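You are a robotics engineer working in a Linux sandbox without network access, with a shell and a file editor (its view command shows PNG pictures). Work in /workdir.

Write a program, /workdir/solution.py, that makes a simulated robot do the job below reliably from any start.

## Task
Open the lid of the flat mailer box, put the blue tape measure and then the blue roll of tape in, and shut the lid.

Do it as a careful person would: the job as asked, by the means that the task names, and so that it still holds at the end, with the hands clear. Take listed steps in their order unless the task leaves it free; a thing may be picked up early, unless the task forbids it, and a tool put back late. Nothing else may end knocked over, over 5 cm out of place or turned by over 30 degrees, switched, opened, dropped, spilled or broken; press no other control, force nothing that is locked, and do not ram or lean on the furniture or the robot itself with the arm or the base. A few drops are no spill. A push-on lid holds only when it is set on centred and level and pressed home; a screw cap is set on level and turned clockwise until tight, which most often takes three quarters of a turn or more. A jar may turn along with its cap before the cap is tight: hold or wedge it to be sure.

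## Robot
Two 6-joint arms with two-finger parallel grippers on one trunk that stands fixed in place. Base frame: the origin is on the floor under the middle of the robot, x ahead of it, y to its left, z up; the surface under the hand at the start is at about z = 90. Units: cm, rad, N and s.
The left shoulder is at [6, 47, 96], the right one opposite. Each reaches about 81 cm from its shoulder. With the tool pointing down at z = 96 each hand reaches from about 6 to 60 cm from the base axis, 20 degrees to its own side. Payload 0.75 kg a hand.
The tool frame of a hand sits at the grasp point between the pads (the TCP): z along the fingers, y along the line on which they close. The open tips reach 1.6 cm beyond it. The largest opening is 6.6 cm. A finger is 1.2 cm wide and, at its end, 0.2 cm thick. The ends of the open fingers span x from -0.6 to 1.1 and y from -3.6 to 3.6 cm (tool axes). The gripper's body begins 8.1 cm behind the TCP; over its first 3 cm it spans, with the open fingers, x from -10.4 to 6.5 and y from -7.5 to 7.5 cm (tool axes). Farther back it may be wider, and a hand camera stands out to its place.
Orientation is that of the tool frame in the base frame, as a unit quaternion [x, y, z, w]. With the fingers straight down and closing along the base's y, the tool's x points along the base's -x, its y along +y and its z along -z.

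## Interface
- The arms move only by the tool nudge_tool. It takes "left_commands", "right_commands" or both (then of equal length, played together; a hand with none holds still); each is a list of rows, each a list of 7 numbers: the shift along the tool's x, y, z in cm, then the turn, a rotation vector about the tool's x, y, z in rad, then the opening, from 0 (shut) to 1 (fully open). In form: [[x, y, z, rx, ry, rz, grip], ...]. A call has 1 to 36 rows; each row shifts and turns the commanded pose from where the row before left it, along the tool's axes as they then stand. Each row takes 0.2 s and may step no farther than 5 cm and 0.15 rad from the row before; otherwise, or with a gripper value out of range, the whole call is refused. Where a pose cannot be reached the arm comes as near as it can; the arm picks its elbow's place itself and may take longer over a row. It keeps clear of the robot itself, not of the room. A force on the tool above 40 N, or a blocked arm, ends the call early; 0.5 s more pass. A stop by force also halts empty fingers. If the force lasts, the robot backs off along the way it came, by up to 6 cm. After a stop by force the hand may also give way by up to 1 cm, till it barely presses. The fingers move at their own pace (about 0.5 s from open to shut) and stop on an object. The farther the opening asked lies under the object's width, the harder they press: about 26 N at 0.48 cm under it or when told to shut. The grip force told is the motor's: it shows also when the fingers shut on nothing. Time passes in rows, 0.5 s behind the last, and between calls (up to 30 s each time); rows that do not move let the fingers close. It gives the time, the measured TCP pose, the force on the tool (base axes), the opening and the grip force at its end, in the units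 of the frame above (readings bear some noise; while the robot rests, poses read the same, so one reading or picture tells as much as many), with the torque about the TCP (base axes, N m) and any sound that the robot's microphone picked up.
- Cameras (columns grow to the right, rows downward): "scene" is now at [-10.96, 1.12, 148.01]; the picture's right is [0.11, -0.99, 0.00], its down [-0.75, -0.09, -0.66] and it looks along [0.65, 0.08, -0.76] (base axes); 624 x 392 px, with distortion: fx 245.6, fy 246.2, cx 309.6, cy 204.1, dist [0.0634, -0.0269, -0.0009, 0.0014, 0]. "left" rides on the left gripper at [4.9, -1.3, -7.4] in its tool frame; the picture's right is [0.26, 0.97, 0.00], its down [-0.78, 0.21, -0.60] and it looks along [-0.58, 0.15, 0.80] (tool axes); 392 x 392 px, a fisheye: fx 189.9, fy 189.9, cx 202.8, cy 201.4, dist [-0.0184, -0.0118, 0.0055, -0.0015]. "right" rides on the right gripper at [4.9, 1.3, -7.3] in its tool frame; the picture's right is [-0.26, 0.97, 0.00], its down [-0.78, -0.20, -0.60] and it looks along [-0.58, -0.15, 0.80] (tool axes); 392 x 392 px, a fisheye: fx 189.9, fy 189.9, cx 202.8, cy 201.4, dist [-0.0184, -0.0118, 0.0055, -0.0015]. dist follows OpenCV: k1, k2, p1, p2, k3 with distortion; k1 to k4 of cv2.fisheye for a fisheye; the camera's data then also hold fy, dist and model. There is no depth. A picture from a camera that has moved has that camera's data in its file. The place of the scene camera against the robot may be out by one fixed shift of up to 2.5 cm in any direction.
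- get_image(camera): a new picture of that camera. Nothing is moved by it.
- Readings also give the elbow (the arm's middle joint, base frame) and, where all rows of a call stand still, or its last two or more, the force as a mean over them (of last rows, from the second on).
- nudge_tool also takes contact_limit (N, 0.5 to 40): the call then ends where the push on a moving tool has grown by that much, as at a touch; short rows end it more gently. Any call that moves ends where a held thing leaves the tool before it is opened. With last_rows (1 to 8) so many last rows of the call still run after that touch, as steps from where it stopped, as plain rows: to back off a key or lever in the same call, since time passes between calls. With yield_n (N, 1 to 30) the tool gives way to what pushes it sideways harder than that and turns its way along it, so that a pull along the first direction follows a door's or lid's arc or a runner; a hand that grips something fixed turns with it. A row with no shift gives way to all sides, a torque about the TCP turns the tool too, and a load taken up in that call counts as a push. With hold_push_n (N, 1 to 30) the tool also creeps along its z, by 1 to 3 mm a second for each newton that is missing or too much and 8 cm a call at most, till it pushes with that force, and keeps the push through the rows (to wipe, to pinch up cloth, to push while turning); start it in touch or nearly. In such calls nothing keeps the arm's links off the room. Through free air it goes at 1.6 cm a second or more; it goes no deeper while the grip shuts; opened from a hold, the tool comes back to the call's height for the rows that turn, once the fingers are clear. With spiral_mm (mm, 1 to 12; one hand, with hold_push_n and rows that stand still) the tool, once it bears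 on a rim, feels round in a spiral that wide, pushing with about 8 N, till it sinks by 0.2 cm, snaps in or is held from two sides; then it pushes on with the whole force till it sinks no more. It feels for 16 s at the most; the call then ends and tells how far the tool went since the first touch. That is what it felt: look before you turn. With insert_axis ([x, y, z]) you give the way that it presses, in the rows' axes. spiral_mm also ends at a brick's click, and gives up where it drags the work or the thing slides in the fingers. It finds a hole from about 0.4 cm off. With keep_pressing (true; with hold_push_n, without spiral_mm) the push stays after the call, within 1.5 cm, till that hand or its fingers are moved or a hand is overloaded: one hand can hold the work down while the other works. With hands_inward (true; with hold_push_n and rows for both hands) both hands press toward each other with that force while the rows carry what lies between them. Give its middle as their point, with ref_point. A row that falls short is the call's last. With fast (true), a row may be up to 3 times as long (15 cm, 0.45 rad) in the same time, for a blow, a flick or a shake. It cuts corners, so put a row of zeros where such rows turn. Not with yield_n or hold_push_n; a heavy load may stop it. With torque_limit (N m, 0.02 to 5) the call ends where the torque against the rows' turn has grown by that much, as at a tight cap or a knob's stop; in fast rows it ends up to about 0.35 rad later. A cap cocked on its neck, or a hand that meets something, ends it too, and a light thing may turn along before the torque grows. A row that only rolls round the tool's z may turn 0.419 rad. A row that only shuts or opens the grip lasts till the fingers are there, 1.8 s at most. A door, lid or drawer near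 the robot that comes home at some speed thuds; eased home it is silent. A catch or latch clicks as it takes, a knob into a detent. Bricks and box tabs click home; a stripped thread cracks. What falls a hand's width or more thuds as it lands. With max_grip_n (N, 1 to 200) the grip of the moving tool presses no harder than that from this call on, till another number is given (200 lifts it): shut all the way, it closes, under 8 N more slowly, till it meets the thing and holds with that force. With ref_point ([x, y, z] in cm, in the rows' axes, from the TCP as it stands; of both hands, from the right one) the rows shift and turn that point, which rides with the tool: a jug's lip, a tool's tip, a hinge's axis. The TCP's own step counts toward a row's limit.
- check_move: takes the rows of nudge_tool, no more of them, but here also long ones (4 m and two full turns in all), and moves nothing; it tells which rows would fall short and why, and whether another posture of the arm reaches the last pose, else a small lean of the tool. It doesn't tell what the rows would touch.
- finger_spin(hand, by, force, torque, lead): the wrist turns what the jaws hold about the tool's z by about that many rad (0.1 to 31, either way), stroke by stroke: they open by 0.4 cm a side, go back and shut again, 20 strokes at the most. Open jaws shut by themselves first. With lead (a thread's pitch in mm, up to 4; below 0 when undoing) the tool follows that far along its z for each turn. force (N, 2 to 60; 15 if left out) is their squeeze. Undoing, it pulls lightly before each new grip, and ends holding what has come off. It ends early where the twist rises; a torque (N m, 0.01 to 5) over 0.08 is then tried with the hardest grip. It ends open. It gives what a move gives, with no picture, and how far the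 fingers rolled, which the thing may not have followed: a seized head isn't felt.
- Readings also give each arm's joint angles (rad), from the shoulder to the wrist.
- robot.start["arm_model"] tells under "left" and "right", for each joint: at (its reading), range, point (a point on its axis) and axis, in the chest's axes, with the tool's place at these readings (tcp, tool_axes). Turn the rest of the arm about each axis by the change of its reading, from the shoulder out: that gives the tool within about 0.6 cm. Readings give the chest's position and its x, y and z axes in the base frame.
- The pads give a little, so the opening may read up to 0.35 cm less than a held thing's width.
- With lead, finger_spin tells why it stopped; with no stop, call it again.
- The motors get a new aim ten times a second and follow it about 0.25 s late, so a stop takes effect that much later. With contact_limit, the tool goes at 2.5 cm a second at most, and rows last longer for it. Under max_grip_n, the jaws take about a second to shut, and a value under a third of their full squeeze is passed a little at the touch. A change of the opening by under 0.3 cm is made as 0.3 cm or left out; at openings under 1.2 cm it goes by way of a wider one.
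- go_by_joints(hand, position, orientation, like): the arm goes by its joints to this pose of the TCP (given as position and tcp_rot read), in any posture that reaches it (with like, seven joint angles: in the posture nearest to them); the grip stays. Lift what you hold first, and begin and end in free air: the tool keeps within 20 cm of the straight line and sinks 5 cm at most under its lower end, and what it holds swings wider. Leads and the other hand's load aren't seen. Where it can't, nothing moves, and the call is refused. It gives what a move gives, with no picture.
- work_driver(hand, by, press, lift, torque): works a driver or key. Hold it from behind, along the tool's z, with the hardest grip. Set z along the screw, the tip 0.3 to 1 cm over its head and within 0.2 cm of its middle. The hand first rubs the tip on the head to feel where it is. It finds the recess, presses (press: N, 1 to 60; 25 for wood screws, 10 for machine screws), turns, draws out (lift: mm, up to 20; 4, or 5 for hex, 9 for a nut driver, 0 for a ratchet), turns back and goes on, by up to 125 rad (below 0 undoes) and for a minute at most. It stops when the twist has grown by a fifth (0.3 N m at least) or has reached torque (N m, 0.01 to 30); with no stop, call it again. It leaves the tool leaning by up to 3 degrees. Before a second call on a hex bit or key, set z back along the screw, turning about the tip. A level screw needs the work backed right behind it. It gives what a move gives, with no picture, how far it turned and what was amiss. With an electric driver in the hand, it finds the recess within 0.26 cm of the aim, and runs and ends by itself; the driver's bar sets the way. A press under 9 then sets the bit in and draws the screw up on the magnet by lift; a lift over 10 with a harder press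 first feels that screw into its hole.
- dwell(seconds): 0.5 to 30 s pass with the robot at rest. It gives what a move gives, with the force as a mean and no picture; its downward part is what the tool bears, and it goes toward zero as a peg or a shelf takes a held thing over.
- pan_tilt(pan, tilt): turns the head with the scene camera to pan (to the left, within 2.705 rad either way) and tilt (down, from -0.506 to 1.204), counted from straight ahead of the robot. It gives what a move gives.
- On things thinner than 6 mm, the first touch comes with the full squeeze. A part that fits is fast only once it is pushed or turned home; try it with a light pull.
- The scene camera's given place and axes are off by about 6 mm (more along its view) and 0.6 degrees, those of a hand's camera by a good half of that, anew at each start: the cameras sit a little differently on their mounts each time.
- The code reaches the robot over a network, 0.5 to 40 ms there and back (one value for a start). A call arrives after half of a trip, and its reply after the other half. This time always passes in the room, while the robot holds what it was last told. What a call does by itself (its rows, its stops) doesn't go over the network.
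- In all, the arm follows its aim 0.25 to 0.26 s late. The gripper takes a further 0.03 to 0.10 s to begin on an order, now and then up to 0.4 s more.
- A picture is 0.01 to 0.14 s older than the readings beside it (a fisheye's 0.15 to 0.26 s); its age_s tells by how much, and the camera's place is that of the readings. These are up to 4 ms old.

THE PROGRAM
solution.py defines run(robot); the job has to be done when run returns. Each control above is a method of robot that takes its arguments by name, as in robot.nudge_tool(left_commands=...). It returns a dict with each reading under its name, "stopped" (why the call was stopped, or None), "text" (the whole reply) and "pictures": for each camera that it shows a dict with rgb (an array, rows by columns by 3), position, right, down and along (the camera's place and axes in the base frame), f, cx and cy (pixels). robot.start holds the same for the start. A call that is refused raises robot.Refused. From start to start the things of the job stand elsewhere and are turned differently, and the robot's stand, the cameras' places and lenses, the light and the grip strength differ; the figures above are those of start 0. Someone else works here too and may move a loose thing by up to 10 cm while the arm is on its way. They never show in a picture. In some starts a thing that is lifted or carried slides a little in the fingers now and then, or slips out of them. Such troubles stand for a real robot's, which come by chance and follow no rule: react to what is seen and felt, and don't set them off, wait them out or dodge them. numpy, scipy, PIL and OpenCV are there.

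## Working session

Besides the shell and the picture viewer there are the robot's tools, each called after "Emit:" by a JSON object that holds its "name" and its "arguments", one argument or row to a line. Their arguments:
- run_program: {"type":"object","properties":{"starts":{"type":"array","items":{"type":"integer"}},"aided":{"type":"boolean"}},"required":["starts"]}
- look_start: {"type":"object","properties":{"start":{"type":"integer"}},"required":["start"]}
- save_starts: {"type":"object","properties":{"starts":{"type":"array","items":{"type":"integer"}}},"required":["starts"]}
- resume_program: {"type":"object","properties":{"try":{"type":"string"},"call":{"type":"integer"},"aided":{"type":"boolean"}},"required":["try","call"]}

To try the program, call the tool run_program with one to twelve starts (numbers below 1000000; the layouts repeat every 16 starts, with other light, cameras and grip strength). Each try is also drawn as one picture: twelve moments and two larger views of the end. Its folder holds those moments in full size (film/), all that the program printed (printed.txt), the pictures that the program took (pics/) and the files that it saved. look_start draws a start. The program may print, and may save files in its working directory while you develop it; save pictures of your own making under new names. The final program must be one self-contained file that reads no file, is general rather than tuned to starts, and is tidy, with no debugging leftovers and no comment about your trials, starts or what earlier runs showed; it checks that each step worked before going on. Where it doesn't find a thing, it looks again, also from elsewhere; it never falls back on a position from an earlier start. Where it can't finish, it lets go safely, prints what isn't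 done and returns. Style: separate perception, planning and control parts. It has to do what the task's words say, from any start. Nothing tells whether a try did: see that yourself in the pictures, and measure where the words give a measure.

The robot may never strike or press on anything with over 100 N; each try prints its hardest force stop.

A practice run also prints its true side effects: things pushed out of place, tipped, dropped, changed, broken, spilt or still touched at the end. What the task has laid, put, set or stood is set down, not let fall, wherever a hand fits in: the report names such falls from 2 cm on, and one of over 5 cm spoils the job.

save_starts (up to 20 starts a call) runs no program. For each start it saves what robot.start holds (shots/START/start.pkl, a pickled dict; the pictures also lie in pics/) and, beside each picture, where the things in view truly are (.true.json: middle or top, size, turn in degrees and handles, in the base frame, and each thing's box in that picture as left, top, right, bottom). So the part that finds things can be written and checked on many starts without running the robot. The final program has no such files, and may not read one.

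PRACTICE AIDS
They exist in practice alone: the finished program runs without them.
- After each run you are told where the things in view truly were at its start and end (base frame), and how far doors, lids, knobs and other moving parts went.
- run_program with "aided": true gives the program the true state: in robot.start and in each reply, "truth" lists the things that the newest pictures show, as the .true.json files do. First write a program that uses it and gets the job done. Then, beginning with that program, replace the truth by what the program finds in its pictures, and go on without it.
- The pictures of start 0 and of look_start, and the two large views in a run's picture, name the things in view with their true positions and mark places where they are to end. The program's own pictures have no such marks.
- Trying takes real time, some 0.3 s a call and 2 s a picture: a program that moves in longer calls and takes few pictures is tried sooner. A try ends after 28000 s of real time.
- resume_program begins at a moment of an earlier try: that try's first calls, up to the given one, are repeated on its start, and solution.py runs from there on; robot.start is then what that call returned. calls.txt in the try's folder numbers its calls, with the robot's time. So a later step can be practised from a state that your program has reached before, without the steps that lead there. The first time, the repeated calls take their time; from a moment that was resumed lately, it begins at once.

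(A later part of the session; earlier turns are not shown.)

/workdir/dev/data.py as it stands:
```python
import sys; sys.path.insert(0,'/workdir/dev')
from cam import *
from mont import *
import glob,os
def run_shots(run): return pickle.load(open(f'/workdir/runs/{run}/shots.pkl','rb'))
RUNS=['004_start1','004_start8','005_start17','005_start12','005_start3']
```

```bash
cd /workdir; cat src/c_see.py
```

```text
# ======================================================================================
# Perception
# ======================================================================================

def colour_axes(rgb):
    """Tint (green to purple), coolness and brightness of each pixel, on a log scale."""
    red, green, blue = np.moveaxis(np.log(cv2.GaussianBlur(rgb.astype(np.float32), (0, 0), 0.5) + 4), -1, 0)
    return np.stack([red + 0.5 * blue - 1.5 * green, blue - red, red], -1)


def wood_colour(rgb):
    """The colour of the bench as this camera shows it: of what is warm and light, the part less red than card."""
    colours = colour_axes(cv2.blur(rgb, (3, 3)))
    tint, cool, light = np.moveaxis(colours, -1, 0)
    wood = (cool < -0.45) & (cool > -1.3) & (rgb[..., 0] < 246)
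    if wood.sum() < 1500:
        return np.array([0.04, -0.7, np.percentile(light, 85)])
    wood &= light >= np.percentile(light[wood], 65)
    return np.median(colours[wood & (tint < np.percentile(tint[wood], 15) + 0.08)], 0)


def classify(rgb, wood):
    """How well each pixel suits each look, from -1 to 1. Colours are judged against that of the wood."""
    tint, cool, light = np.moveaxis(colour_axes(rgb) - wood, -1, 0)
    light = np.exp(light)
    is_blue = ramp(cool, 0.7, 1.15) * ramp(tint, -0.1, -0.02) * ramp(light, 0.05, 0.09)
    is_dark = np.maximum(np.minimum(ramp(cool, 0.05, 0.4), ramp(light, 0.85, 0.4)), ramp(light, 0.3, 0.2))
    is_white = ramp(cool, 0.25, 0.5) * ramp(light, 0.3, 0.5) * ramp(cool, 1.1, 0.9)
    is_brown = ramp(tint, 0.03, 0.1) * ramp(tint, 0.4, 0.3) * ramp(cool, 0.14, 0.02) * ramp(light, 0.22, 0.37)
    is_wood = ramp(cool, 0.38, 0.28) * ramp(np.abs(tint), 0.3, 0.2) * ramp(light, 0.3, 0.45)
    looks = {BROWN: is_brown, WHITE: is_white, DARK: is_dark, BLUE: is_blue, DARK_BLUE: is_dark + is_blue - 0.3,
             HOLE: 1 - is_blue, WOOD: is_wood}
    return np.array([2 * looks[look] - 1 if look else 0 * light for look in range(len(looks) + 1)], np.float32)


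class View:
    """A picture with its camera, and the evidence in it for each look."""

    def __init__(self, picture, wood, offset=(0, 0, 0)):
        self.lens = picture
        self.eye = np.array(picture["position"]) + offset
        self.axes = np.column_stack([picture["right"], picture["down"], picture["along"]])
        self.evidence = classify(picture["rgb"], wood)
        self.clear = np.ones(self.evidence.shape[1:], np.uint8)
        if picture["model"] == "fisheye":
            rows, columns = np.indices(self.clear.shape)
            self.clear[np.hypot(columns - picture["cx"], rows - picture["cy"]) > 0.49 * len(rows)] = 0

    def project(self, points):
        local = (points - self.eye) @ self.axes
        k = self.lens["dist"]
        if self.lens["model"] == "fisheye":
            off_axis = np.maximum(length(local[..., :2]), 1e-9)
            angle = np.arctan2(off_axis, local[..., 2])
            square = np.minimum(angle, 1.4) ** 2
            bent = angle * (1 + square * (k[0] + square * (k[1] + square * (k[2] + square * k[3]))))
            flat = local[..., :2] * (bent / off_axis)[..., None]
        else:
            flat = local[..., :2] / np.maximum(local[..., 2:], 1e-3)
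            square = np.minimum(dot(flat, flat), 2.5)[..., None]
            flat = flat * (1 + square * (k[0] + square * k[1]))
        return flat * (self.lens["f"], self.lens["fy"]) + (self.lens["cx"], self.lens["cy"])

    def scale(self, points):
        """Pixels to a cm at these points."""
        return self.lens["f"] / length(points - self.eye)

    def hide(self, balls):
        """Leaves out the pixels behind balls (x, y, z, radius)."""
        for pixel, radius in zip(self.project(balls[:, :3]), balls[:, 3] * self.scale(balls[:, :3])):
            cv2.circle(self.clear, tuple(np.clip(pixel, -9999, 9999).astype(int).tolist()), int(1.15 * radius) + 2, 0, -1)

    def paint(self, canvas, patches, corner=0, zoom=1.0):
        for points, look in patches:
            pixels = np.clip((self.project(points) - corner) * zoom, -9999, 9999)
            cv2.fillConvexPoly(canvas, cv2.convexHull(np.round(16 * pixels).astype(np.int32)), int(look), shift=4)
        return canvas

    def outline(self, solids, margin):
        """Mask of the pixels within margin (pixels) of these solids."""
        canvas = np.zeros_like(self.clear)
        for solid in solids:
            self.paint(canvas, [(points, 1) for points, _ in solid.patches(self.eye)])
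        return ndimage.binary_dilation(canvas, iterations=margin)

    def cover(self, solids, margin=1):
        """Leaves out the pixels of these solids."""
        self.clear[self.outline(solids, margin)] = 0

    def sample(self, image, points):
        """The image's values where the points show; 0 outside of it."""
        pixels = self.project(points)
        return ndimage.map_coordinates(image.astype(np.float32), [pixels[..., 1], pixels[..., 0]], order=1)


class Window:
    """The part of a view round a point, in which drawn models are compared with the evidence."""

    def __init__(self, view, middle, radius, size, edge_width):
        self.view = view
        scale = 1.2 * view.scale(middle)
        self.corner = view.project(middle) - radius * scale
        self.zoom = size / (2 * radius * scale)
        warp = np.column_stack([np.eye(2), -self.corner]) * self.zoom
        self.clear = cv2.warpAffine(view.clear.astype(np.float32), warp, (size, size))
        self.evidence = np.array([cv2.warpAffine(layer, warp, (size, size)) for layer in view.evidence]) * self.clear

        def blurred(image):
            return cv2.GaussianBlur(image, (0, 0), edge_width * scale * self.zoom)

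        surround = np.array([blurred(layer) for layer in self.evidence]) / (blurred(self.clear) + 0.02)
        self.contrast = self.evidence - 0.8 * surround * self.clear
        self.index = np.arange(size * size)
        self.pixel_area = (1.2 / (scale * self.zoom)) ** 2

    def draw(self, solid):
        canvas = np.zeros(self.clear.shape, np.uint8)
        return self.view.paint(canvas, solid.patches(self.view.eye), self.corner, self.zoom).ravel()

    def score(self, solid):
        """How well the solid's patches stand out from what is round them, in square cm."""
        return self.pixel_area * self.contrast.reshape(-1, len(self.index))[self.draw(solid), self.index].sum()

    def agreement(self, solid):
        """The mean evidence on the solid's patches, and the part of them that is in sight."""
        looks = self.draw(solid)
        in_sight = self.clear.ravel()[looks > 0].sum()
        total = self.evidence.reshape(-1, len(self.index))[looks, self.index].sum()
        return total / (in_sight + 1), in_sight / (np.count_nonzero(looks) + 1)


def climb(score, steps, evaluations=200):
    """The change, made of up to five times each row of steps, that gives the highest score."""
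    def loss(counts):
        return -score(counts @ steps) if np.abs(counts).max() <= 5 else 1e9

    steps, best = np.asarray(steps, float), np.zeros(len(steps))
    for size in (1.0, -0.4):
        simplex = np.vstack([best, best + size * np.eye(len(steps))])
        best = optimize.minimize(loss, best, method="Nelder-Mead", options=dict(
            initial_simplex=simplex, xatol=0.02, fatol=np.inf, maxfev=evaluations // 2)).x
    return best @ steps


def peaks(values, spacing, least, count):
    """Flat indices of the highest local maxima."""
    found = np.flatnonzero((values == ndimage.maximum_filter(values, spacing)) & (values > least))
    return found[np.argsort(-values.ravel()[found])][:count]


def bench_cells(height):
    """Points at this height over the work area, one to a cm, as rows of equal x."""
    return np.stack(np.meshgrid(np.arange(10.0, 81), np.arange(-75.0, 76), BENCH_Z + height, indexing="ij"), -1)


# ---- the box ----

def box_window(view, box, size=300):
    return Window(view, origin(box.pose()) + 10 * Z, 46, size, 2.5)


def refine_box(window, box, free_height=False):
    """Fits the box's place, and its height or else the lid's angle."""
    steps = [(1, 0, 0, 0, 0), (0, 1, 0, 0, 0), (0, 0, 0, 2 * DEG, 0)]
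    steps.append((*1.5 * unit(origin(box.pose()) - window.view.eye), 0, 0) if free_height else (0, 0, 0, 0, 3 * DEG))

    def changed(change):
        x, y, z, heading, lid = change + (box.x, box.y, box.z, box.heading, box.lid)
        return Box(x, y, heading, np.clip(lid, 0, LID_STOP), z)

    return changed(climb(lambda change: window.score(changed(change)), steps))


def best_box_nearby(window, box, offsets, headings):
    return max((replace(box, x=box.x + dx, y=box.y + dy, heading=box.heading + change)
                for dx, dy, change in zip(*grid(offsets, offsets, headings))), key=window.score)


def find_shut_box(view):
    """The shut box, or None. Its height is fitted too, as that tells how far off the camera's place is."""
    cells = bench_cells(WALL_HEIGHT / 2)[:, :, 0]
    brown = ndimage.uniform_filter(view.sample(view.evidence[BROWN] * view.clear, cells), (35, 45))
    found = []
    for x, y, _ in cells.reshape(-1, 3)[peaks(brown, 15, 0.1, 2)]:
        guess = Box(x - 3, y, 0)
        guess = best_box_nearby(box_window(view, guess, 110), guess, np.arange(-9, 10, 3), np.arange(-30, 31, 7.5) * DEG)
        window = box_window(view, guess)
        guess = refine_box(window, guess, free_height=True)
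        box = max((refine_box(window, replace(guess, heading=guess.heading + half_turn), free_height=True)
                   for half_turn in (0, np.pi)), key=window.score)
        if window.agreement(box)[0] > 0.5 and abs(box.z - BENCH_Z) < 5:
            found.append((window.score(box), box))
    return max(found, key=lambda entry: entry[0])[1] if found else None


def track_box(view, box):
    """The box and its lid as they are now, or None. It may have been pushed or moved."""
    coarse, fine = box_window(view, box, 110), box_window(view, box)

    def with_best_lid(guess):
        return max((replace(guess, lid=angle) for angle in np.linspace(0, LID_STOP, 38)), key=coarse.score)

    moved = best_box_nearby(coarse, box, np.arange(-10, 11, 2.5), np.array([-15, 0, 15]) * DEG)
    box = max((refine_box(fine, with_best_lid(guess)) for guess in (box, moved)), key=fine.score)
    return box if fine.agreement(box)[0] > 0.4 else None


def camera_error(view, tool, opening):
    """How far, in the level, the fingertips seem to lie from where they are; None if they do not show."""
    window = Window(view, origin(tool), 11, 180, 0.7)

    def tips(offset):
        return Fingertips(shift(*offset) @ tool, opening)

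    guess = np.array(max(zip(*grid(np.arange(-5, 5, 0.4), np.arange(-5, 5, 0.4))), key=lambda offset: window.score(tips(offset))))
    error = guess + climb(lambda change: window.score(tips(guess + change)), 0.3 * np.eye(2), 80)
    return np.append(error, 0) if window.agreement(tips(error))[0] > 0 else None


# ---- the things ----

@dataclass
class Sighting:
    thing: Thing
    score: float
    agreement: float
    in_sight: float
    blue_area: float

    def fits(self):
        return self.agreement > 0.3 and self.in_sight > 0.4

    def stands_out(self):
        return self.fits() and self.score > 9.5

    def sure(self):
        return self.stands_out() and self.blue_area > self.thing.shape.least_blue * self.in_sight ** 2


def fit_thing(view, guess, close=False):
    """Fits a thing near the guess. From close by, its size tells its distance, too."""
    coarse, fine = (Window(view, guess.middle(), 8.5, size, width) for size, width in ((72, 1.2), (150, 0.8)))
    steps = [(0.5, 0, 0, 0), (0, 0.5, 0, 0)]
    if len(guess.shape.yaws) > 1:
        steps.append((0, 0, 0, 10 * DEG))
    if close:
        steps.append((*0.6 * unit(guess.middle() - view.eye), 0))

    def changed(thing, change):
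        x, y, z, yaw = change + (thing.x, thing.y, thing.z, thing.yaw)
        return Thing(thing.shape, x, y, yaw, z)

    def score(thing):
        return fine.score(thing) - 3 * (thing.z - BENCH_Z) ** 2

    def refined(thing):
        return changed(thing, climb(lambda change: score(changed(thing, change)), steps, 50 * len(steps)))

    guesses = [max((replace(guess, x=guess.x + dx, y=guess.y + dy, yaw=yaw) for dx, dy in zip(*grid(range(-3, 4), range(-3, 4)))),
                   key=coarse.score) for yaw in guess.yaw + guess.shape.yaws]
    thing = max(map(refined, sorted(guesses, key=score)[-3:]), key=score)
    blue = (fine.evidence[BLUE] + fine.clear).ravel()[fine.draw(thing) > 0] / 2
    return Sighting(thing, fine.score(thing), *fine.agreement(thing), fine.pixel_area * blue.sum())


def find_things(view, names, close=False):
    """Sightings of the named things, by name, as far as they show. What is found is hidden in the view."""
    cells = bench_cells(2.0)[:, :, 0]
    found = {}
    while len(found) < len(names):
        seen = view.sample(view.clear, cells)
        blue, dark = (view.sample((view.evidence[look] + 1) / 2 * view.clear, cells) for look in (BLUE, DARK))
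        core, surround = (ndimage.gaussian_filter(dark, width) / (ndimage.gaussian_filter(seen, width) + 0.01) for width in (2, 5))
        interest = ((core - 0.7 * surround) * np.sqrt(ndimage.gaussian_filter(blue, 2))
                    * (surround < 0.7) * (cells[..., 0] > BENCH_FRONT) * (cells[..., 1] > LEFT_HANDS_LIMIT))
        sightings = [fit_thing(view, Thing(shape, x, y), close)
                     for x, y, _ in cells.reshape(-1, 3)[peaks(interest, 5, 0.005, 3)]
                     for shape in SHAPES if shape.name in names and shape.name not in found]
        best = best_sure(sightings)
        if best is None:
            break
        best = best_sure([best, fit_thing(view, best.thing, close)])
        found[best.thing.shape.name] = best
        view.cover([best.thing])
    return found


def best_sure(sightings):
    return max(filter(Sighting.sure, sightings), key=lambda sighting: sighting.score, default=None)


# ---- everything else on the bench ----

CLUTTER_LEVELS = np.arange(0.0, 22)


def clutter_heights(view, box, things):
    """How high, over each bench cell, something may stand: as far up as no bare wood shows behind it."""
    cells = bench_cells(CLUTTER_LEVELS)
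    known = view.outline([box, *things], 4) | (view.clear == 0)
    covered = ndimage.binary_opening((view.evidence[WOOD] < 0) & ~known, np.ones((2, 2)))
    on_other, on_known = view.sample(covered, cells) > 0.3, view.sample(known, cells) > 0.3
    behind_thing = view.sample(view.outline(things, 4), cells[:, :, 0]) > 0.3
    feet = ndimage.binary_dilation(on_other[:, :, 0], np.ones((1, 3)), iterations=6, mask=behind_thing)
    feet &= cells[:, :, 0, 0] > box.x - HALF_DEPTH / 2
    open_run = ndimage.minimum_filter1d(~(on_other | on_known), 6, axis=2, origin=-3, mode="nearest")
    solid = on_other & (np.cumsum(open_run, axis=2) == 0)
    return feet * np.max(solid * (CLUTTER_LEVELS + 1), axis=2)


class Clutter:
    """Distances from columns that stand on the bench cells."""

    def __init__(self, heights):
        self.corner = bench_cells(0.0)[0, 0, 0]
        free = np.arange(45) >= heights[..., None]
        free[-1, :, 0] = False
        self.field = ndimage.distance_transform_edt(free) - 0.5

    def distance(self, points):
        return ndimage.map_coordinates(self.field, np.moveaxis(points - self.corner, -1, 0), order=1, mode="nearest")
```

```bash
cd /workdir; cat src/d_plan.py
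```

```text
# ======================================================================================
# Planning
# ======================================================================================

ARM_RADIUS = 4.0
NO_WAY = 1000.0


def shortfall(value, wanted):
    """Cost of having less of a margin than wanted: 0 when there is enough, 1 when there is none."""
    return np.maximum(1 - value / wanted, 0) ** 2


class Arm:
    """Elbow-up inverse kinematics of one arm, to judge poses by."""

    def __init__(self, side, start):
        model = start["arm_model"][side]
        points = np.array(model["point"]) + start["chest position"]
        self.shoulder = points[1]
        upper, fore = points[3] - points[1], points[5] - points[3]
        self.upper, self.fore = length(upper), length(fore)
        self.hand = length(np.array(model["tcp"]) - model["point"][5])
        self.limits = np.array(model["range"])[[1, 3, 4, 5, 6]]
        self.shoulder_zero = model["at"][1] + np.arctan2(upper[2], upper[0])
        self.elbow_zero = model["at"][3] - np.arccos(dot(unit(upper), unit(fore)))

    def posture(self, poses):
        """Elbow, wrist, and the angles of the five joints after the first."""
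        pointing = poses[..., :3, 2]
        wrist = origin(poses) - self.hand * pointing
        span = wrist - self.shoulder
        outward = unit(span * (1, 1, 0))
        reach = length(span)
        cosine = (self.upper ** 2 + reach ** 2 - self.fore ** 2) / (2 * self.upper * reach)
        rise = np.arcsin(span[..., 2] / reach) + np.arccos(np.clip(cosine, -1, 1))
        upper = outward * np.cos(rise)[..., None] + Z * np.sin(rise)[..., None]
        elbow = self.shoulder + self.upper * upper
        fore = unit(wrist - elbow)
        elbow_axis, wrist_axis = np.cross(Z, outward), unit(np.cross(fore, pointing))

        def angle_about(axis, a, b):
            return np.arctan2(dot(np.cross(a, b), axis), dot(a, b))

        joints = np.stack([self.shoulder_zero - rise, self.elbow_zero + angle_about(elbow_axis, upper, fore),
                           angle_about(fore, elbow_axis, wrist_axis), angle_about(wrist_axis, fore, pointing),
                           angle_about(pointing, wrist_axis, poses[..., :3, 1])], -1)
        return elbow, wrist, joints

    def strain(self, poses):
        """Cost of poses near the end of the reach, a joint's limit or a singular posture."""
        _, wrist, joints = self.posture(poses)
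        span = wrist - self.shoulder
        to_limit = np.minimum(joints - self.limits[:, 0], self.limits[:, 1] - joints)
        margins = np.stack([(self.upper + self.fore - 0.6 - length(span)) / 3.0,
                            (length(span[..., :2]) - 9) / 10.0,
                            (span[..., 0] + 3) / 8.0,
                            (joints[..., 3] - 0.25) / 0.35,
                            (to_limit[..., [0, 1, 3]].min(-1) - 0.04) / 0.2,
                            (to_limit[..., [2, 4]].min(-1) - 0.2) / 0.6], -1)
        return 3 * shortfall(margins, 1).sum(-1) + NO_WAY * (margins.min(-1) < 0)

    def link_points(self, poses):
        """Points along the forearm and the upper arm."""
        elbow, wrist, _ = self.posture(poses)
        steps = np.linspace(0, 1, 6)[:, None]
        return np.concatenate([wrist[..., None, :] + steps * (elbow - wrist)[..., None, :],
                               elbow[..., None, :] + steps[1:4] * (self.shoulder - elbow)[..., None, :]], -2)


@dataclass
class Room:
    """What a hand has to keep clear of: known blocks, and other clutter (anything with a distance)."""
    blocks: list
    clutter: object

    def distance(self, points):
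        return np.min([solid.distance(points) for solid in self.blocks + [self.clutter]], 0)

    def clearance(self, poses, balls):
        return (self.distance(transform(poses, balls[:, :3])) - balls[:, 3]).min(-1)

    def rate(self, arm, poses, balls):
        """The arm's strain at each pose, and the clearance of the arm and of these balls round the tool."""
        strain, clearance = arm.strain(poses), np.full(len(poses), 4.0)
        fit = strain < NO_WAY
        if fit.any():
            links = arm.link_points(poses[fit])
            link_room = np.minimum(self.distance(links), links[..., 2] - BENCH_Z).min(-1) - ARM_RADIUS
            clearance[fit] = np.min([self.clearance(poses[fit], balls), link_room, over_bench(poses[fit], BODY_BALLS)], 0)
        return strain, clearance

    def cost(self, arm, poses, balls):
        strain, clearance = self.rate(arm, poses, balls)
        return strain + crowding(clearance)


def over_bench(poses, balls):
    return (transform(poses, balls[:, :3])[..., 2] - balls[:, 3]).min(-1) - BENCH_Z


def crowding(clearance):
    return 2 * shortfall(clearance, 4.0) + 20 * shortfall(clearance, 1.8)


def between(start, end, long_way=False):
    """Poses on a straight line; the lean from straight down and the yaw change evenly along it."""
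    def lean_and_yaw(pose):
        pointing = pose[:3, 2]
        lean = unit(np.cross(-Z, pointing)) * np.arccos(np.clip(-pointing[2], -1, 1))
        level = twist(-lean) @ pose @ DOWN
        return lean, np.arctan2(level[1, 0], level[0, 0])

    (lean0, yaw0), (lean1, yaw1) = lean_and_yaw(start), lean_and_yaw(end)
    swing = wrap(yaw1 - yaw0)
    if long_way:
        swing -= np.sign(swing) * 2 * np.pi
    way = origin(end) - origin(start)
    count = int(max(length(way) / 1.5, (abs(swing) + length(lean1 - lean0)) / 0.1)) + 1
    part = np.arange(1, count + 1) / count
    return (shift(*(origin(start) + part[:, None] * way).T) @ twist(lean0 + part[:, None] * (lean1 - lean0))
            @ turn(Z, yaw0 + part * swing) @ DOWN)


def best_heights(arm, room, route, balls):
    """The cheapest way to follow a route while going up and down as needed, and its cost.

    The arm sags on its way, so every cm of clearance counts, up to five or so.
    """
    ends = route[[0, -1], 2, 3]
    levels = np.unique(np.append(np.arange(ends.min(), BENCH_Z + 35), ends))
    first, last = np.searchsorted(levels, ends)
    poses = shift(z=levels - route[:, 2, 3:]) @ route[:, None]
    strain, clearance = room.rate(arm, poses.reshape(-1, 4, 4), balls)
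    clearance = np.minimum(clearance, over_bench(poses, balls).ravel())
    costs = (0.03 + 0.15 * strain + 0.1 * np.exp(np.minimum((4 - clearance) / 0.8, 7))).reshape(len(route), -1)
    total, trail = np.where(np.arange(len(levels)) == first, 0, np.inf), []
    for cost in costs:
        summed = np.cumsum(cost) - cost / 2
        ways = total + np.abs(summed[:, None] - summed) + (cost[:, None] + cost) / 2
        trail.append(ways.argmin(1))
        total = ways.min(1)
    path, level = [], last
    for column, entries in zip(poses[::-1], trail[::-1]):
        path += [column[k] for k in dict.fromkeys((level, entries[level]))]
        level = entries[level]
    return total[last], np.array(path[::-1])


def plan_travel(arm, room, start, goal, balls):
    """A free path from start to goal: straight, with the wrist going either way round, or by a point aside."""
    routes = [between(start, goal), between(start, goal, long_way=True)]
    for x, y in itertools.product((27, 36), (14, 28, 42)):
        aside = shift(x, np.sign(arm.shoulder[1]) * y, BENCH_Z + 20) @ DOWN
        routes.append(np.concatenate([between(start, aside), between(aside, goal)]))
    cost, path = min((best_heights(arm, room, np.concatenate([[start], route]), balls) for route in routes),
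                     key=lambda way: way[0])
    if cost > NO_WAY:
        raise Trouble("there is no free way for the arm")
    return path[1:]


# ---- the lid ----

FORK_DEPTH, FORK_STANDOFF = 3.2, 7.5


def fork_pose(box, lid_angle, radius, flip, pitch, slant):
    """Tool pose with the lid's edge midway between the open fingers.

    pitch tips the fingers out of the lid's plane, slant turns them within it.
    """
    tip = TIP_REACH * np.cos(slant)
    inward = FORK_DEPTH - tip * np.cos(pitch) + FULL_OPENING / 2 * np.abs(np.sin(pitch))
    above = tip * np.sin(pitch) - FORK_DEPTH * np.tan(pitch) / 2
    return (box.lid_pose(lid_angle) @ shift(radius, HALF_LENGTH - inward, above)
            @ turn(X, pitch) @ turn(Z, slant) @ turn(X, np.pi / 2) @ turn(Z, flip))


def backed_off(pose):
    return pose @ shift(z=-FORK_STANDOFF)


@dataclass
class Swing:
    """How the fork stands on the lid at each angle of a swing."""
    angles: np.ndarray
    radius: float
    flip: float
    pitches: np.ndarray
    slants: np.ndarray

    def poses(self, box, angles):
        order = np.argsort(self.angles)
        pitch, slant = (np.interp(angles, self.angles[order], values[order]) for values in (self.pitches, self.slants))
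        return fork_pose(box, angles, self.radius, self.flip, pitch, slant)


def plan_swing(arm, room, box, end_angle, leave_at_end):
    """The cheapest way to fork the lid where it is and to swing it to end_angle."""
    angles = np.linspace(box.lid, end_angle, int(abs(end_angle - box.lid) / (13 * DEG)) + 2)
    pitch, slant = grid(np.arange(-30, 36, 7.2) * DEG, np.arange(-40, 51, 10) * DEG)
    change = np.hypot(pitch[:, None] - pitch, slant[:, None] - slant)
    change = np.where(change < 13 * DEG, 10 * change ** 2, NO_WAY)
    balls = hand_balls(FULL_OPENING)
    best_cost, best = NO_WAY, None
    for radius, flip in itertools.product((18, 20.5, 23), (0, np.pi)):
        total, trail = None, []
        for angle in angles:
            poses = fork_pose(box, angle, radius, flip, pitch, slant)
            lid = replace(box, lid=angle).lid_block(half_thickness=2.0)
            body_room = (lid.distance(transform(poses, BODY_BALLS[:, :3])) - BODY_BALLS[:, 3]).min(-1)
            cost = room.cost(arm, poses, balls) + crowding(body_room + 1) + 2 * pitch ** 2 + 0.5 * slant ** 2
            if angle == angles[0] or (angle == angles[-1] and leave_at_end):
                cost = 2 * cost + room.cost(arm, backed_off(poses), balls)
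            if total is None:
                total = cost
            else:
                trail.append(np.argmin(total + change, 1))
                total = cost + np.min(total + change, 1)
        cost = total.min() + 0.05 * (23 - radius) ** 2
        if cost < best_cost:
            picks = [total.argmin()]
            for back in reversed(trail):
                picks.insert(0, back[picks[0]])
            best_cost, best = cost, Swing(angles, radius, flip, pitch[picks], slant[picks])
    if best is None:
        raise Trouble("the lid is out of reach")
    return best


# ---- places to show the hand and to look from ----

def leaning(points, heading, lean):
    """Tool poses that point down and forward along the heading, with the hand's camera at the back."""
    return shift(*np.moveaxis(points, -1, 0)) @ turn(Z, heading) @ turn(Y, -lean) @ DOWN


def heading_from(arm, points):
    outward = points - arm.shoulder
    return np.arctan2(outward[..., 1], outward[..., 0])


def plan_show(arm, room, box, eye):
    """Poses over the shut lid in which the eye sees both fingertips against it; one for each of some places."""
    x, y, skew, lean = grid(np.arange(-10, 11, 4.0), np.arange(-16, 17, 4.0), np.arange(-30, 61, 15) * DEG, LEANS)
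    on_lid = transform(box.pose(), np.column_stack([x, y, np.full(len(x), WALL_HEIGHT)]))
    sight = unit(eye - on_lid)
    points = on_lid + sight * 7.5 / sight[:, 2:]
    poses = leaning(points, heading_from(arm, points) + skew, lean)
    body = transform(poses, BODY_BALLS[:, :3]) - points[:, None]
    in_line = length(np.cross(body, sight[:, None])) - BODY_BALLS[:, 3]
    cost = (room.cost(arm, poses, hand_balls(FULL_OPENING)) + 10 * shortfall(in_line.min(1), 3.0)
            + 3 * dot(poses[:, :3, 1], sight) ** 2 + 3 * dot(poses[:, :3, 2], sight) ** 2
            + 4 * shortfall(box.depth_inside(on_lid), 9.0))
    best = [np.argmin(cost + NO_WAY * (y != row)) for row in np.unique(y)]
    return [poses[index] for index in sorted(best, key=cost.item)[:3] if cost[index] < NO_WAY]


def plan_look(arm, room, point):
    """A pose from which the hand's camera looks down at a point on the bench, or None."""
    back, height, skew, lean = grid((0, 4, 8), (16, 20, 24), np.arange(-60, 61, 20) * DEG, LEANS[:4])
    heading = heading_from(arm, point) + skew
    ahead = np.column_stack([np.cos(heading), np.sin(heading), 0 * heading])
    poses = leaning(point * (1, 1, 0) - (back + 18 * np.tan(lean))[:, None] * ahead + (BENCH_Z + height)[:, None] * Z, heading, lean)
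    cost = room.cost(arm, poses, hand_balls(FULL_OPENING)) + lean_cost(lean) + 0.1 * np.abs(back - 4) + 0.05 * height + 0.3 * skew ** 2
    return poses[cost.argmin()] if cost.min() < 20 else None


def search_points(box):
    """Places to look at for a thing that is missing: in the box, and round about beside it."""
    return [np.array([box.x + ahead, box.y + aside, BENCH_Z]) for aside in (32, 10, -10, 48) for ahead in (-6, 8)]


# ---- the things ----

LEANS = np.array([0, 10, 20, 28, 36, 44]) * DEG
HOVER, OVER, BESIDE, AROUND, GRIPPING = range(5)


def grip_pose(shape, yaw, along, lean):
    """Tool pose in a thing's frame; the hand leans back about the line on which the fingers close."""
    height = shape.tip_height + 0.6 * np.cos(lean) + TIP_HALF_WIDTH * np.abs(np.sin(lean))
    return turn(Z, yaw) @ shift(along, 0, height) @ turn(Y, -lean) @ DOWN @ shift(-PAD_MIDDLE, 0, 0.6 - TIP_REACH)


def grip_stations(shape, yaw, along, lean):
    """The tool's poses on its way to a grip: HOVER, just OVER the thing, down BESIDE it, AROUND it, GRIPPING."""
    gripping, short = (grip_pose(shape, yaw, along - back, lean) for back in (0, shape.run_in))
    over = shift(z=shape.height - shape.tip_height + 1.3) @ short
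    return np.array([shift(z=1.5) @ over @ shift(z=-3.5), over, shift(z=0.6) @ short, shift(z=0.6) @ gripping, gripping])


def lean_cost(lean):
    return 4 * lean ** 2


def release_opening(shape):
    return min(shape.width + 2.0, FULL_OPENING)


def load_balls(shape, in_thing):
    """Balls in the tool frame that cover a held thing."""
    points = shape.hull[::2] - unit(shape.hull[::2] - shape.hull.mean(0)) * 0.8
    return np.column_stack([to_local(in_thing, points), np.ones(len(points))])


def worst_cost(arm, room, pose_sets, balls):
    """For alternatives that each pass through one pose of each set, the cost of their worst pose."""
    cost = room.cost(arm, pose_sets[0], balls)
    for poses in pose_sets[1:]:
        fit = cost < NO_WAY
        cost[fit] = np.maximum(cost[fit], room.cost(arm, poses[fit], balls))
    return cost


@dataclass
class Grip:
    stations: np.ndarray
    opening: float
    cost: float

    @property
    def in_thing(self):
        return self.stations[GRIPPING]


def plan_grip(arm, room, thing, lean):
    shape = thing.shape
    yaw, along = grid(shape.grip_yaws, shape.grip_shifts)
    stations = grip_stations(shape, yaw, along, lean)
    poses = thing.pose() @ stations
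    wrist_roll = arm.posture(poses[GRIPPING])[2][:, 4]
    grips = []
    for opening in shape.openings:
        cost = (worst_cost(arm, room, [*poses, shift(z=5) @ poses[GRIPPING]], hand_balls(opening))
                + np.abs(along - shape.grip_shifts[0]) + (FULL_OPENING - opening) + 0.2 * wrist_roll ** 2 + lean_cost(lean))
        grips.append(Grip(stations[:, cost.argmin()], opening, cost.min()))
    return min(grips, key=lambda grip: grip.cost)


def drop_options(arm, room, box, shape, in_thing, count):
    """Good poses in the box for a thing that is held so, and their costs."""
    balls = hand_balls(release_opening(shape))
    held_heading = np.arctan2(-in_thing[0, 1], in_thing[1, 1])

    def rate(options, rises):
        across, along, skew = options.T
        spots = transform(box.pose(), np.column_stack([across, along, np.full(len(along), CARD)]))
        places = shift(*spots.T) @ turn(Z, heading_from(arm, spots) + skew - held_heading)
        cost = worst_cost(arm, room, [shift(z=rise) @ places @ in_thing for rise in rises], balls)
        gap = room.distance(transform(places, shape.hull[::2])).min(-1)
        return places, cost + crowding(1.3 * gap) + 0.3 * skew ** 2 + 6 * shortfall(HALF_LENGTH - along, 12.0)

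    options = np.column_stack(grid(np.arange(-10, 10.1, 2.0), np.arange(-16, 14.1, 2.0), np.arange(-45, 46, 15) * DEG))
    options = options[np.argsort(rate(options, [0])[1])[:count]]
    steps = np.column_stack(grid((-0.7, 0, 0.7), (-0.7, 0, 0.7), np.array([-5, 0, 5]) * DEG))
    places, cost = rate((options[:, None] + steps).reshape(-1, 3), [0, 5, 10])
    best = cost.reshape(count, -1).argmin(1) + len(steps) * np.arange(count)
    return places[best], cost[best]


def hindrance(arm, room, box, later_shape):
    """A function that tells how much harder a thing's place in the box makes it to put in a later one."""
    balls = np.vstack([hand_balls(FULL_OPENING), (0, 0, 0, later_shape.width / 2 - 0.5)])
    tools, costs = [], []
    for lean in LEANS:
        in_thing = grip_pose(later_shape, 0, 0, lean)
        places, cost = drop_options(arm, room, box, later_shape, in_thing, 40)
        tools.append(places @ in_thing)
        costs.append(cost + lean_cost(lean))
    costs = np.concatenate(costs)
    best = np.argsort(costs)[:150]
    centres = transform(np.concatenate(tools)[best], balls[:, :3])

    def extra_cost(block):
        return np.min(costs[best] + crowding((block.distance(centres) - balls[:, 3]).min(-1))) - costs.min()

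    return extra_cost


def plan_drop(arm, room, box, shape, in_thing, extra_cost=None):
    """The best pose in the box for a thing that is held so, and its cost."""
    places, cost = drop_options(arm, room, box, shape, in_thing, 90 if extra_cost else 20)
    if extra_cost:
        cost += [extra_cost(Block(place, shape.hull.min(0), shape.hull.max(0))) for place in places]
    return places[cost.argmin()], cost.min()


def plan_transfer(arm, room, box, thing, extra_cost):
    """A grip that suits both the place where the thing is and a place in the box."""
    grips = [plan_grip(arm, room, thing, lean) for lean in LEANS]
    costs = [grip.cost + plan_drop(arm, room, box, thing.shape, grip.in_thing, extra_cost)[1] for grip in grips]
    if min(costs) >= NO_WAY:
        raise Trouble(f"the {thing.shape.name} cannot be reached and brought into the box")
    return grips[int(np.argmin(costs))]
```

```bash
cd /workdir; cat src/e_control.py; cat dev/log.py; cat dev/shots.py; cat dev/sum.py
```

```text
# ======================================================================================
# Control
# ======================================================================================

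MAX_ROWS = 36
GRIP_FORCE = 22.0


class Link:
    """The robot together with its latest readings."""

    def __init__(self, robot):
        self.robot = robot
        self.start = robot.start
        self.readings = dict(robot.start)

    def call(self, control, **arguments):
        try:
            reply = getattr(self.robot, control)(**arguments)
        except self.robot.Refused as refusal:
            raise Trouble(f"{control} was refused: {refusal}") from refusal
        self.readings.update(reply)
        return reply

    def picture(self, camera):
        return self.call("get_image", camera=camera)["pictures"][camera]


class Hand:
    """Moves one hand along poses given in the base frame."""

    def __init__(self, link, side):
        self.link, self.side = link, side
        self.arm = Arm(side, link.start)
        self.home = self.aim = self.pose()
        self.trim = np.zeros(3)
        self.opening = FULL_OPENING

    def reading(self, name):
        return np.array(self.link.readings[f"{self.side}_{name}"])

    def pose(self):
        pose = shift(*self.reading("position"))
        pose[:3, :3] = Rotation.from_quat(self.reading("tcp_rot")).as_matrix()
        return pose

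    def width(self):
        return float(self.reading("width"))

    def balls(self):
        """Balls that cover the hand and the arm where they are now."""
        pose = self.pose()
        joints = [origin(pose @ shift(z=-self.arm.hand)), self.reading("elbow"), self.arm.shoulder]
        links = np.vstack([np.linspace(a, b, 10) for a, b in zip(joints, joints[1:])])
        return np.vstack([placed_balls(pose, hand_balls(self.width())), np.column_stack([links, np.full(len(links), ARM_RADIUS)])])

    def play(self, rows, **options):
        commands = [[*map(float, row), self.opening / FULL_OPENING] for row in rows]
        return self.link.call("nudge_tool", **{f"{self.side}_commands": commands}, **options)

    def follow(self, path, step=2.5, **options):
        """Goes through the poses at up to step cm a row. Returns why it was stopped, or None."""
        rows, aims = [], []
        aim = self.aim
        for pose in shift(*self.trim) @ np.reshape(path, (-1, 4, 4)):
            change = np.linalg.inv(aim) @ pose
            spin = rotation_vector(change)
            count = int(max(length(origin(change)) / step, length(spin) / 0.13)) + 1
            for k in range(count):
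                move = twist(-spin * k / count)[:3, :3] @ origin(change) / count
                rows.append([*move, *spin / count])
                aim = aim @ shift(*move) @ twist(spin / count)
                aims.append(aim)
        for first in range(0, len(rows), MAX_ROWS):
            batch = rows[first:first + MAX_ROWS]
            reply = self.play(batch, **options)
            self.aim = aims[first + len(batch) - 1]
            why = reply["stopped"] or ("out of reach" if "out of reach" in reply["text"] else None)
            if why:
                self.aim, self.trim = self.pose(), np.zeros(3)
                return why
        return None

    def move(self, path, **options):
        why = self.follow(path, **options)
        if why:
            raise Trouble(f"the {self.side} hand was stopped: {why}")

    def goal(self):
        """Where the hand was last told to be."""
        return shift(*-self.trim) @ self.aim

    def rise(self, by):
        self.move(shift(z=by) @ self.goal(), step=1.2)

    def travel(self, room, goal, load=np.empty((0, 4))):
        """Goes to the goal by a free way; load are the balls round a thing in the hand."""
        if np.allclose(goal, self.goal(), atol=0.01):
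            return
        balls = np.vstack([hand_balls(max(self.width(), self.opening)), load])
        path = plan_travel(self.arm, room, self.goal(), goal, balls)
        self.trim = np.zeros(3)
        self.move(path)

    def settle(self, goal, tolerance=0.3, weights=(1, 1, 1)):
        """Goes to a goal nearby and takes out what the soft joints leave of the way."""
        self.move(goal, step=1.5)
        for _ in range(3):
            error = (origin(goal) - origin(self.pose())) * weights
            if length(error) < tolerance:
                break
            self.trim = np.clip(self.trim + 0.8 * error, -2, 2)
            self.move(goal, step=1.5)

    def lower(self, goal):
        """Goes down till it meets something, and returns whether it got to the goal. A first stop may be mere friction."""
        return any(self.follow(goal, step=0.4, contact_limit=limit) is None for limit in (15, 22))

    def touch_down(self, goal):
        """Lowers a held thing till the hand no longer follows; in the force reading, friction hides so light a touch."""
        self.follow(shift(z=0.9) @ goal, step=0.4)
        for rise in (0.2, -0.5, -1.2, -1.9):
            height = self.pose()[2, 3]
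            if self.follow(shift(z=rise) @ goal, step=0.4) or height - self.pose()[2, 3] < 0.25:
                return

    def set_fingers(self, opening, **options):
        self.opening = opening
        self.play([np.zeros(6)], **options)

    def holds(self, shape):
        return self.opening == 0 and abs(self.width() - shape.width) < 0.9




# ---------------- development logging ----------------
import pickle, time, traceback
np.set_printoptions(precision=1, suppress=True, linewidth=200)
_T, _SHOTS, _LOG, _TAG = {}, [], [], ['']
def _log(*a): _LOG.append(' '.join(str(x) for x in a))
def _tb():
    b = _T['white-lined mailer box']; return np.array([*b['centre'][:2], b['yaw'] - 90, _T['white-lined mailer box lid']['now']])
def _tt(name): return _T.get({'tape measure': 'tape measure', 'roll of tape': 'insulating tape roll'}[name])
_call = Link.call
def call(self, control, **a):
    r = _call(self, control, **a); self.n = getattr(self, 'n', 0) + 1
    for t in r.get('truth', []): _T[t['name']] = t
    if control == 'get_image':
        cam = a['camera']
        _SHOTS.append(dict(tag=_TAG[0], n=self.n, cam=cam, pic=r['pictures'][cam], truth=dict(_T), seen=[t['name'] for t in r.get('truth', [])], offset=_W[0].offset.copy(), box=_W[0].box and vars(_W[0].box).copy(),
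            things={k: (SHAPES.index(v.shape), v.x, v.y, v.yaw, v.z) for k, v in _W[0].things.items()}, packed=set(_W[0].packed),
            readings={k: v for k, v in self.readings.items() if k not in ('pictures', 'truth', 'text', 'arm_model')}))
    if r.get('stopped'): _log('  #%d STOP' % self.n, r['stopped'][:330], a.get('contact_limit', ''))
    return r
Link.call = call
_W = []
_init = Watch.__init__
def init(self, *a): _init(self, *a); _W.append(self)
Watch.__init__ = init
def _wrap(cls, name, after):
    f = getattr(cls, name)
    def g(self, *a, **k):
        _TAG[0] = name
        r = f(self, *a, **k); after(self, a, r); return r
    setattr(cls, name, g)
def _boxline(w):
    b = w.box; e = np.array([b.x, b.y, b.heading / DEG, b.lid / DEG]); s = str(e)
    if _T:
        d = e - _tb(); d[2] = (d[2] + 180) % 360 - 180; s += ' err %s' % d
    return s
def _thingline(t):
    s = '%s%s %s' % (t.shape.name[:4], 'L' if t.shape is MEASURE_LYING else '', np.array([t.x, t.y, t.z, t.yaw / DEG]))
    u = _tt(t.shape.name) if _T else None
    if u: s += ' err %s' % np.array([t.x - u['centre'][0], t.y - u['centre'][1], t.z - u['foot_top_z'][0], 0 if t.shape is ROLL else (t.yaw / DEG - u['yaw'] + 90) % 180 - 90])
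    return s
def _n(): return '#%d s%d' % (_W[0].link.n, len(_SHOTS) - 1)
_wrap(Watch, 'find_box', lambda w, a, r: _log(_n(), 'find_box', _boxline(w), 'offset', w.offset))
_wrap(Watch, 'calibrate', lambda w, a, r: _log(_n(), 'calibrate', r, _boxline(w), 'offset', w.offset))
_wrap(Watch, 'follow_box', lambda w, a, r: _log(_n(), 'box', _boxline(w)))
_wrap(Watch, 'survey', lambda w, a, r: _log(_n(), 'survey', *[_thingline(t) for t in w.in_overview]))
_wrap(Watch, 'look_round', lambda w, a, r: _log(_n(), 'round', *[_thingline(t) for t in w.things.values()]))
_wrap(Watch, 'look_closely', lambda w, a, r: _log(_n(), 'close', _thingline(r), 'hand', origin(a[0].pose())))
_wrap(Hand, 'lower', lambda h, a, r: _log(_n(), 'lower', r, origin(h.pose()) - origin(a[0]), h.reading('force')))
_wrap(Hand, 'touch_down', lambda h, a, r: _log(_n(), 'touch_down', origin(h.pose()) - origin(a[0]), 'aim', origin(h.goal()) - origin(a[0]), h.reading('force')))
_wrap(Hand, 'set_fingers', lambda h, a, r: _log(_n(), 'fingers', a[0], h.width(), 'at', origin(h.pose()), 'lean %.0f' % (np.arccos(-h.pose()[2, 2]) / DEG)))
_wrap(LidWork, 'fork', lambda l, a, r: _log(_n(), 'forked', l.hand.side, l.swing.radius, l.swing.pitches / DEG, l.swing.slants / DEG))
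_run = run
def run(robot):
    t0 = time.process_time()
    try: _run(robot)
    finally:
        open('log.txt', 'w').write('\n'.join(_LOG) + '\ncpu %.0f\n' % (time.process_time() - t0))
        pickle.dump(dict(start=robot.start, shots=_SHOTS), open('shots.pkl', 'wb'))
"""Shows logged shots with the program's beliefs drawn in: shots.py RUN i j k ... [-z zoom]"""
from lib import *
def load_run(run): return pickle.load(open(glob.glob(f'/workdir/runs/{run}')[0]+'/shots.pkl','rb'))
def things_of(s): return {k:Thing(SHAPES[v[0]],*v[1:]) for k,v in s['things'].items()}
class FakeLink:
    def __init__(s,start,r): s.start=start; s.readings=r
def shot_view(d,s,mask=True):
    wood=wood_colour([t for t in d['shots'] if t['cam']==s['cam']][0]['pic']['rgb'])
    if s['cam']=='scene':
        v=View(s['pic'],wood,s['offset'])
        if mask:
            for side in('left','right'): v.hide(Hand(FakeLink(d['start'],s['readings']),side).balls())
        return v
    return hview(s,wood) if mask else View(s['pic'],wood)
if __name__=='__main__':
    d=load_run(sys.argv[1]); ims=[];lab=[]
    for i in map(int,sys.argv[2:]):
        s=d['shots'][i]; v=shot_view(d,s); im=overlay(v,([Box(**s['box'])] if s['box'] else [])+list(things_of(s).values()))
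        im[v.clear==0]=(im[v.clear==0]*0.7+np.array([0,0,50])).astype(np.uint8)
        ims.append(cv2.copyMakeBorder(im,0,0,0,624-im.shape[1],cv2.BORDER_CONSTANT)); lab.append(f"s{i} #{s['n']}")
    mont(ims,2,1.2,'/workdir/dev/m0.png',lab)
"""Compact view of run logs: worst box errors, and all other lines."""
import sys,glob,re,numpy as np
full='-f' in sys.argv
for d in sorted(sum([glob.glob(f'/workdir/runs/{a}*') for a in sys.argv[1:] if a!='-f'],[])):
    print('==',d.split('/')[-1]); errs=[]; lids=[]
    try: L=open(d+'/log.txt').read().split('\n')
    except FileNotFoundError: continue
    for l in L:
        m=re.match(r'#\d+ s\d+ box \[(.*?)\](?: err \[(.*)\])?',l)
        if m:
            lids.append(int(float(m[1].split()[3])))
            if m[2]: errs.append([float(x) for x in m[2].split()])
        elif full or re.search('STOP|calib|touch_down|fingers 0|round|lower False|cpu',l): print(re.sub(r'\s+',' ',l))
        elif 'close' in l:
            m=re.search(r'err \[(.*?)\]',l)
            if m:
                e=np.abs([float(x) for x in m[1].split()])
                if e[:3].max()>0.85 or e[3]>9: print('BIG',re.sub(r'\s+',' ',l))
    print('lids',*lids, '| worst box err',np.abs(errs).max(0) if errs else '')
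```

```bash
cd /workdir/dev; cat lib.py; python shots.py 009_start12 15 16 17 18 24 36
```

```text
import sys; sys.path.insert(0,'/workdir/dev')
import glob
_src=''.join(open(f).read() for f in sorted(glob.glob('/workdir/src/*.py')))
exec(compile(_src,'all','exec'))
from data import load,truth,run_shots,RUNS,mont,pickle
np.set_printoptions(precision=2, suppress=True, linewidth=200)
def tdict(T): return T if isinstance(T,dict) else {t['name']:t for t in T}
def tbox(T):
    b=T['white-lined mailer box']; return Box(*b['centre'][:2],(b['yaw']-90)*DEG,T['white-lined mailer box lid']['now']*DEG)
def tthings(T):
    out={}
    for sh,n in((MEASURE,'tape measure'),(ROLL,'insulating tape roll')):
        t=T[n]
        if sh is MEASURE and t['tilt']>60: sh=MEASURE_LYING
        out[sh.name]=Thing(sh,*t['centre'][:2],t['yaw']*DEG,t['foot_top_z'][0])
    return out
def overlay(view,solids,zoom=1.0,corner=(0,0),size=None,gamma=0.7):
    im=view.lens['rgb'][:,:,::-1]; corner=np.array(corner,float)
    size=size or (int(im.shape[1]*zoom),int(im.shape[0]*zoom))
    im=cv2.warpAffine(np.ascontiguousarray(im),np.column_stack([np.eye(2),-corner])*zoom,size,flags=cv2.INTER_CUBIC)
    im=np.clip((im/255.)**gamma*255,0,255).astype(np.uint8)
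    for s in solids:
        c=view.paint(np.zeros(im.shape[:2],np.uint8),s.patches(view.eye),corner,zoom)
        e=(c!=np.roll(c,1,0))|(c!=np.roll(c,1,1)); im[e]=(0,255,0)
    return im
def tool(readings,side):
    p=shift(*readings[side+'_position']); p[:3,:3]=Rotation.from_quat(readings[side+'_tcp_rot']).as_matrix(); return p
def moved_balls(pose,b): return np.column_stack([transform(pose,b[:,:3]),b[:,3]])
def hview(s,wood=None):
    v=View(s['pic'],wood if wood is not None else wood_colour(s['pic']['rgb'])); v.hide(moved_balls(tool(s['readings'],s['cam']),finger_balls(s['readings'][s['cam']+'_width']))); return v
```

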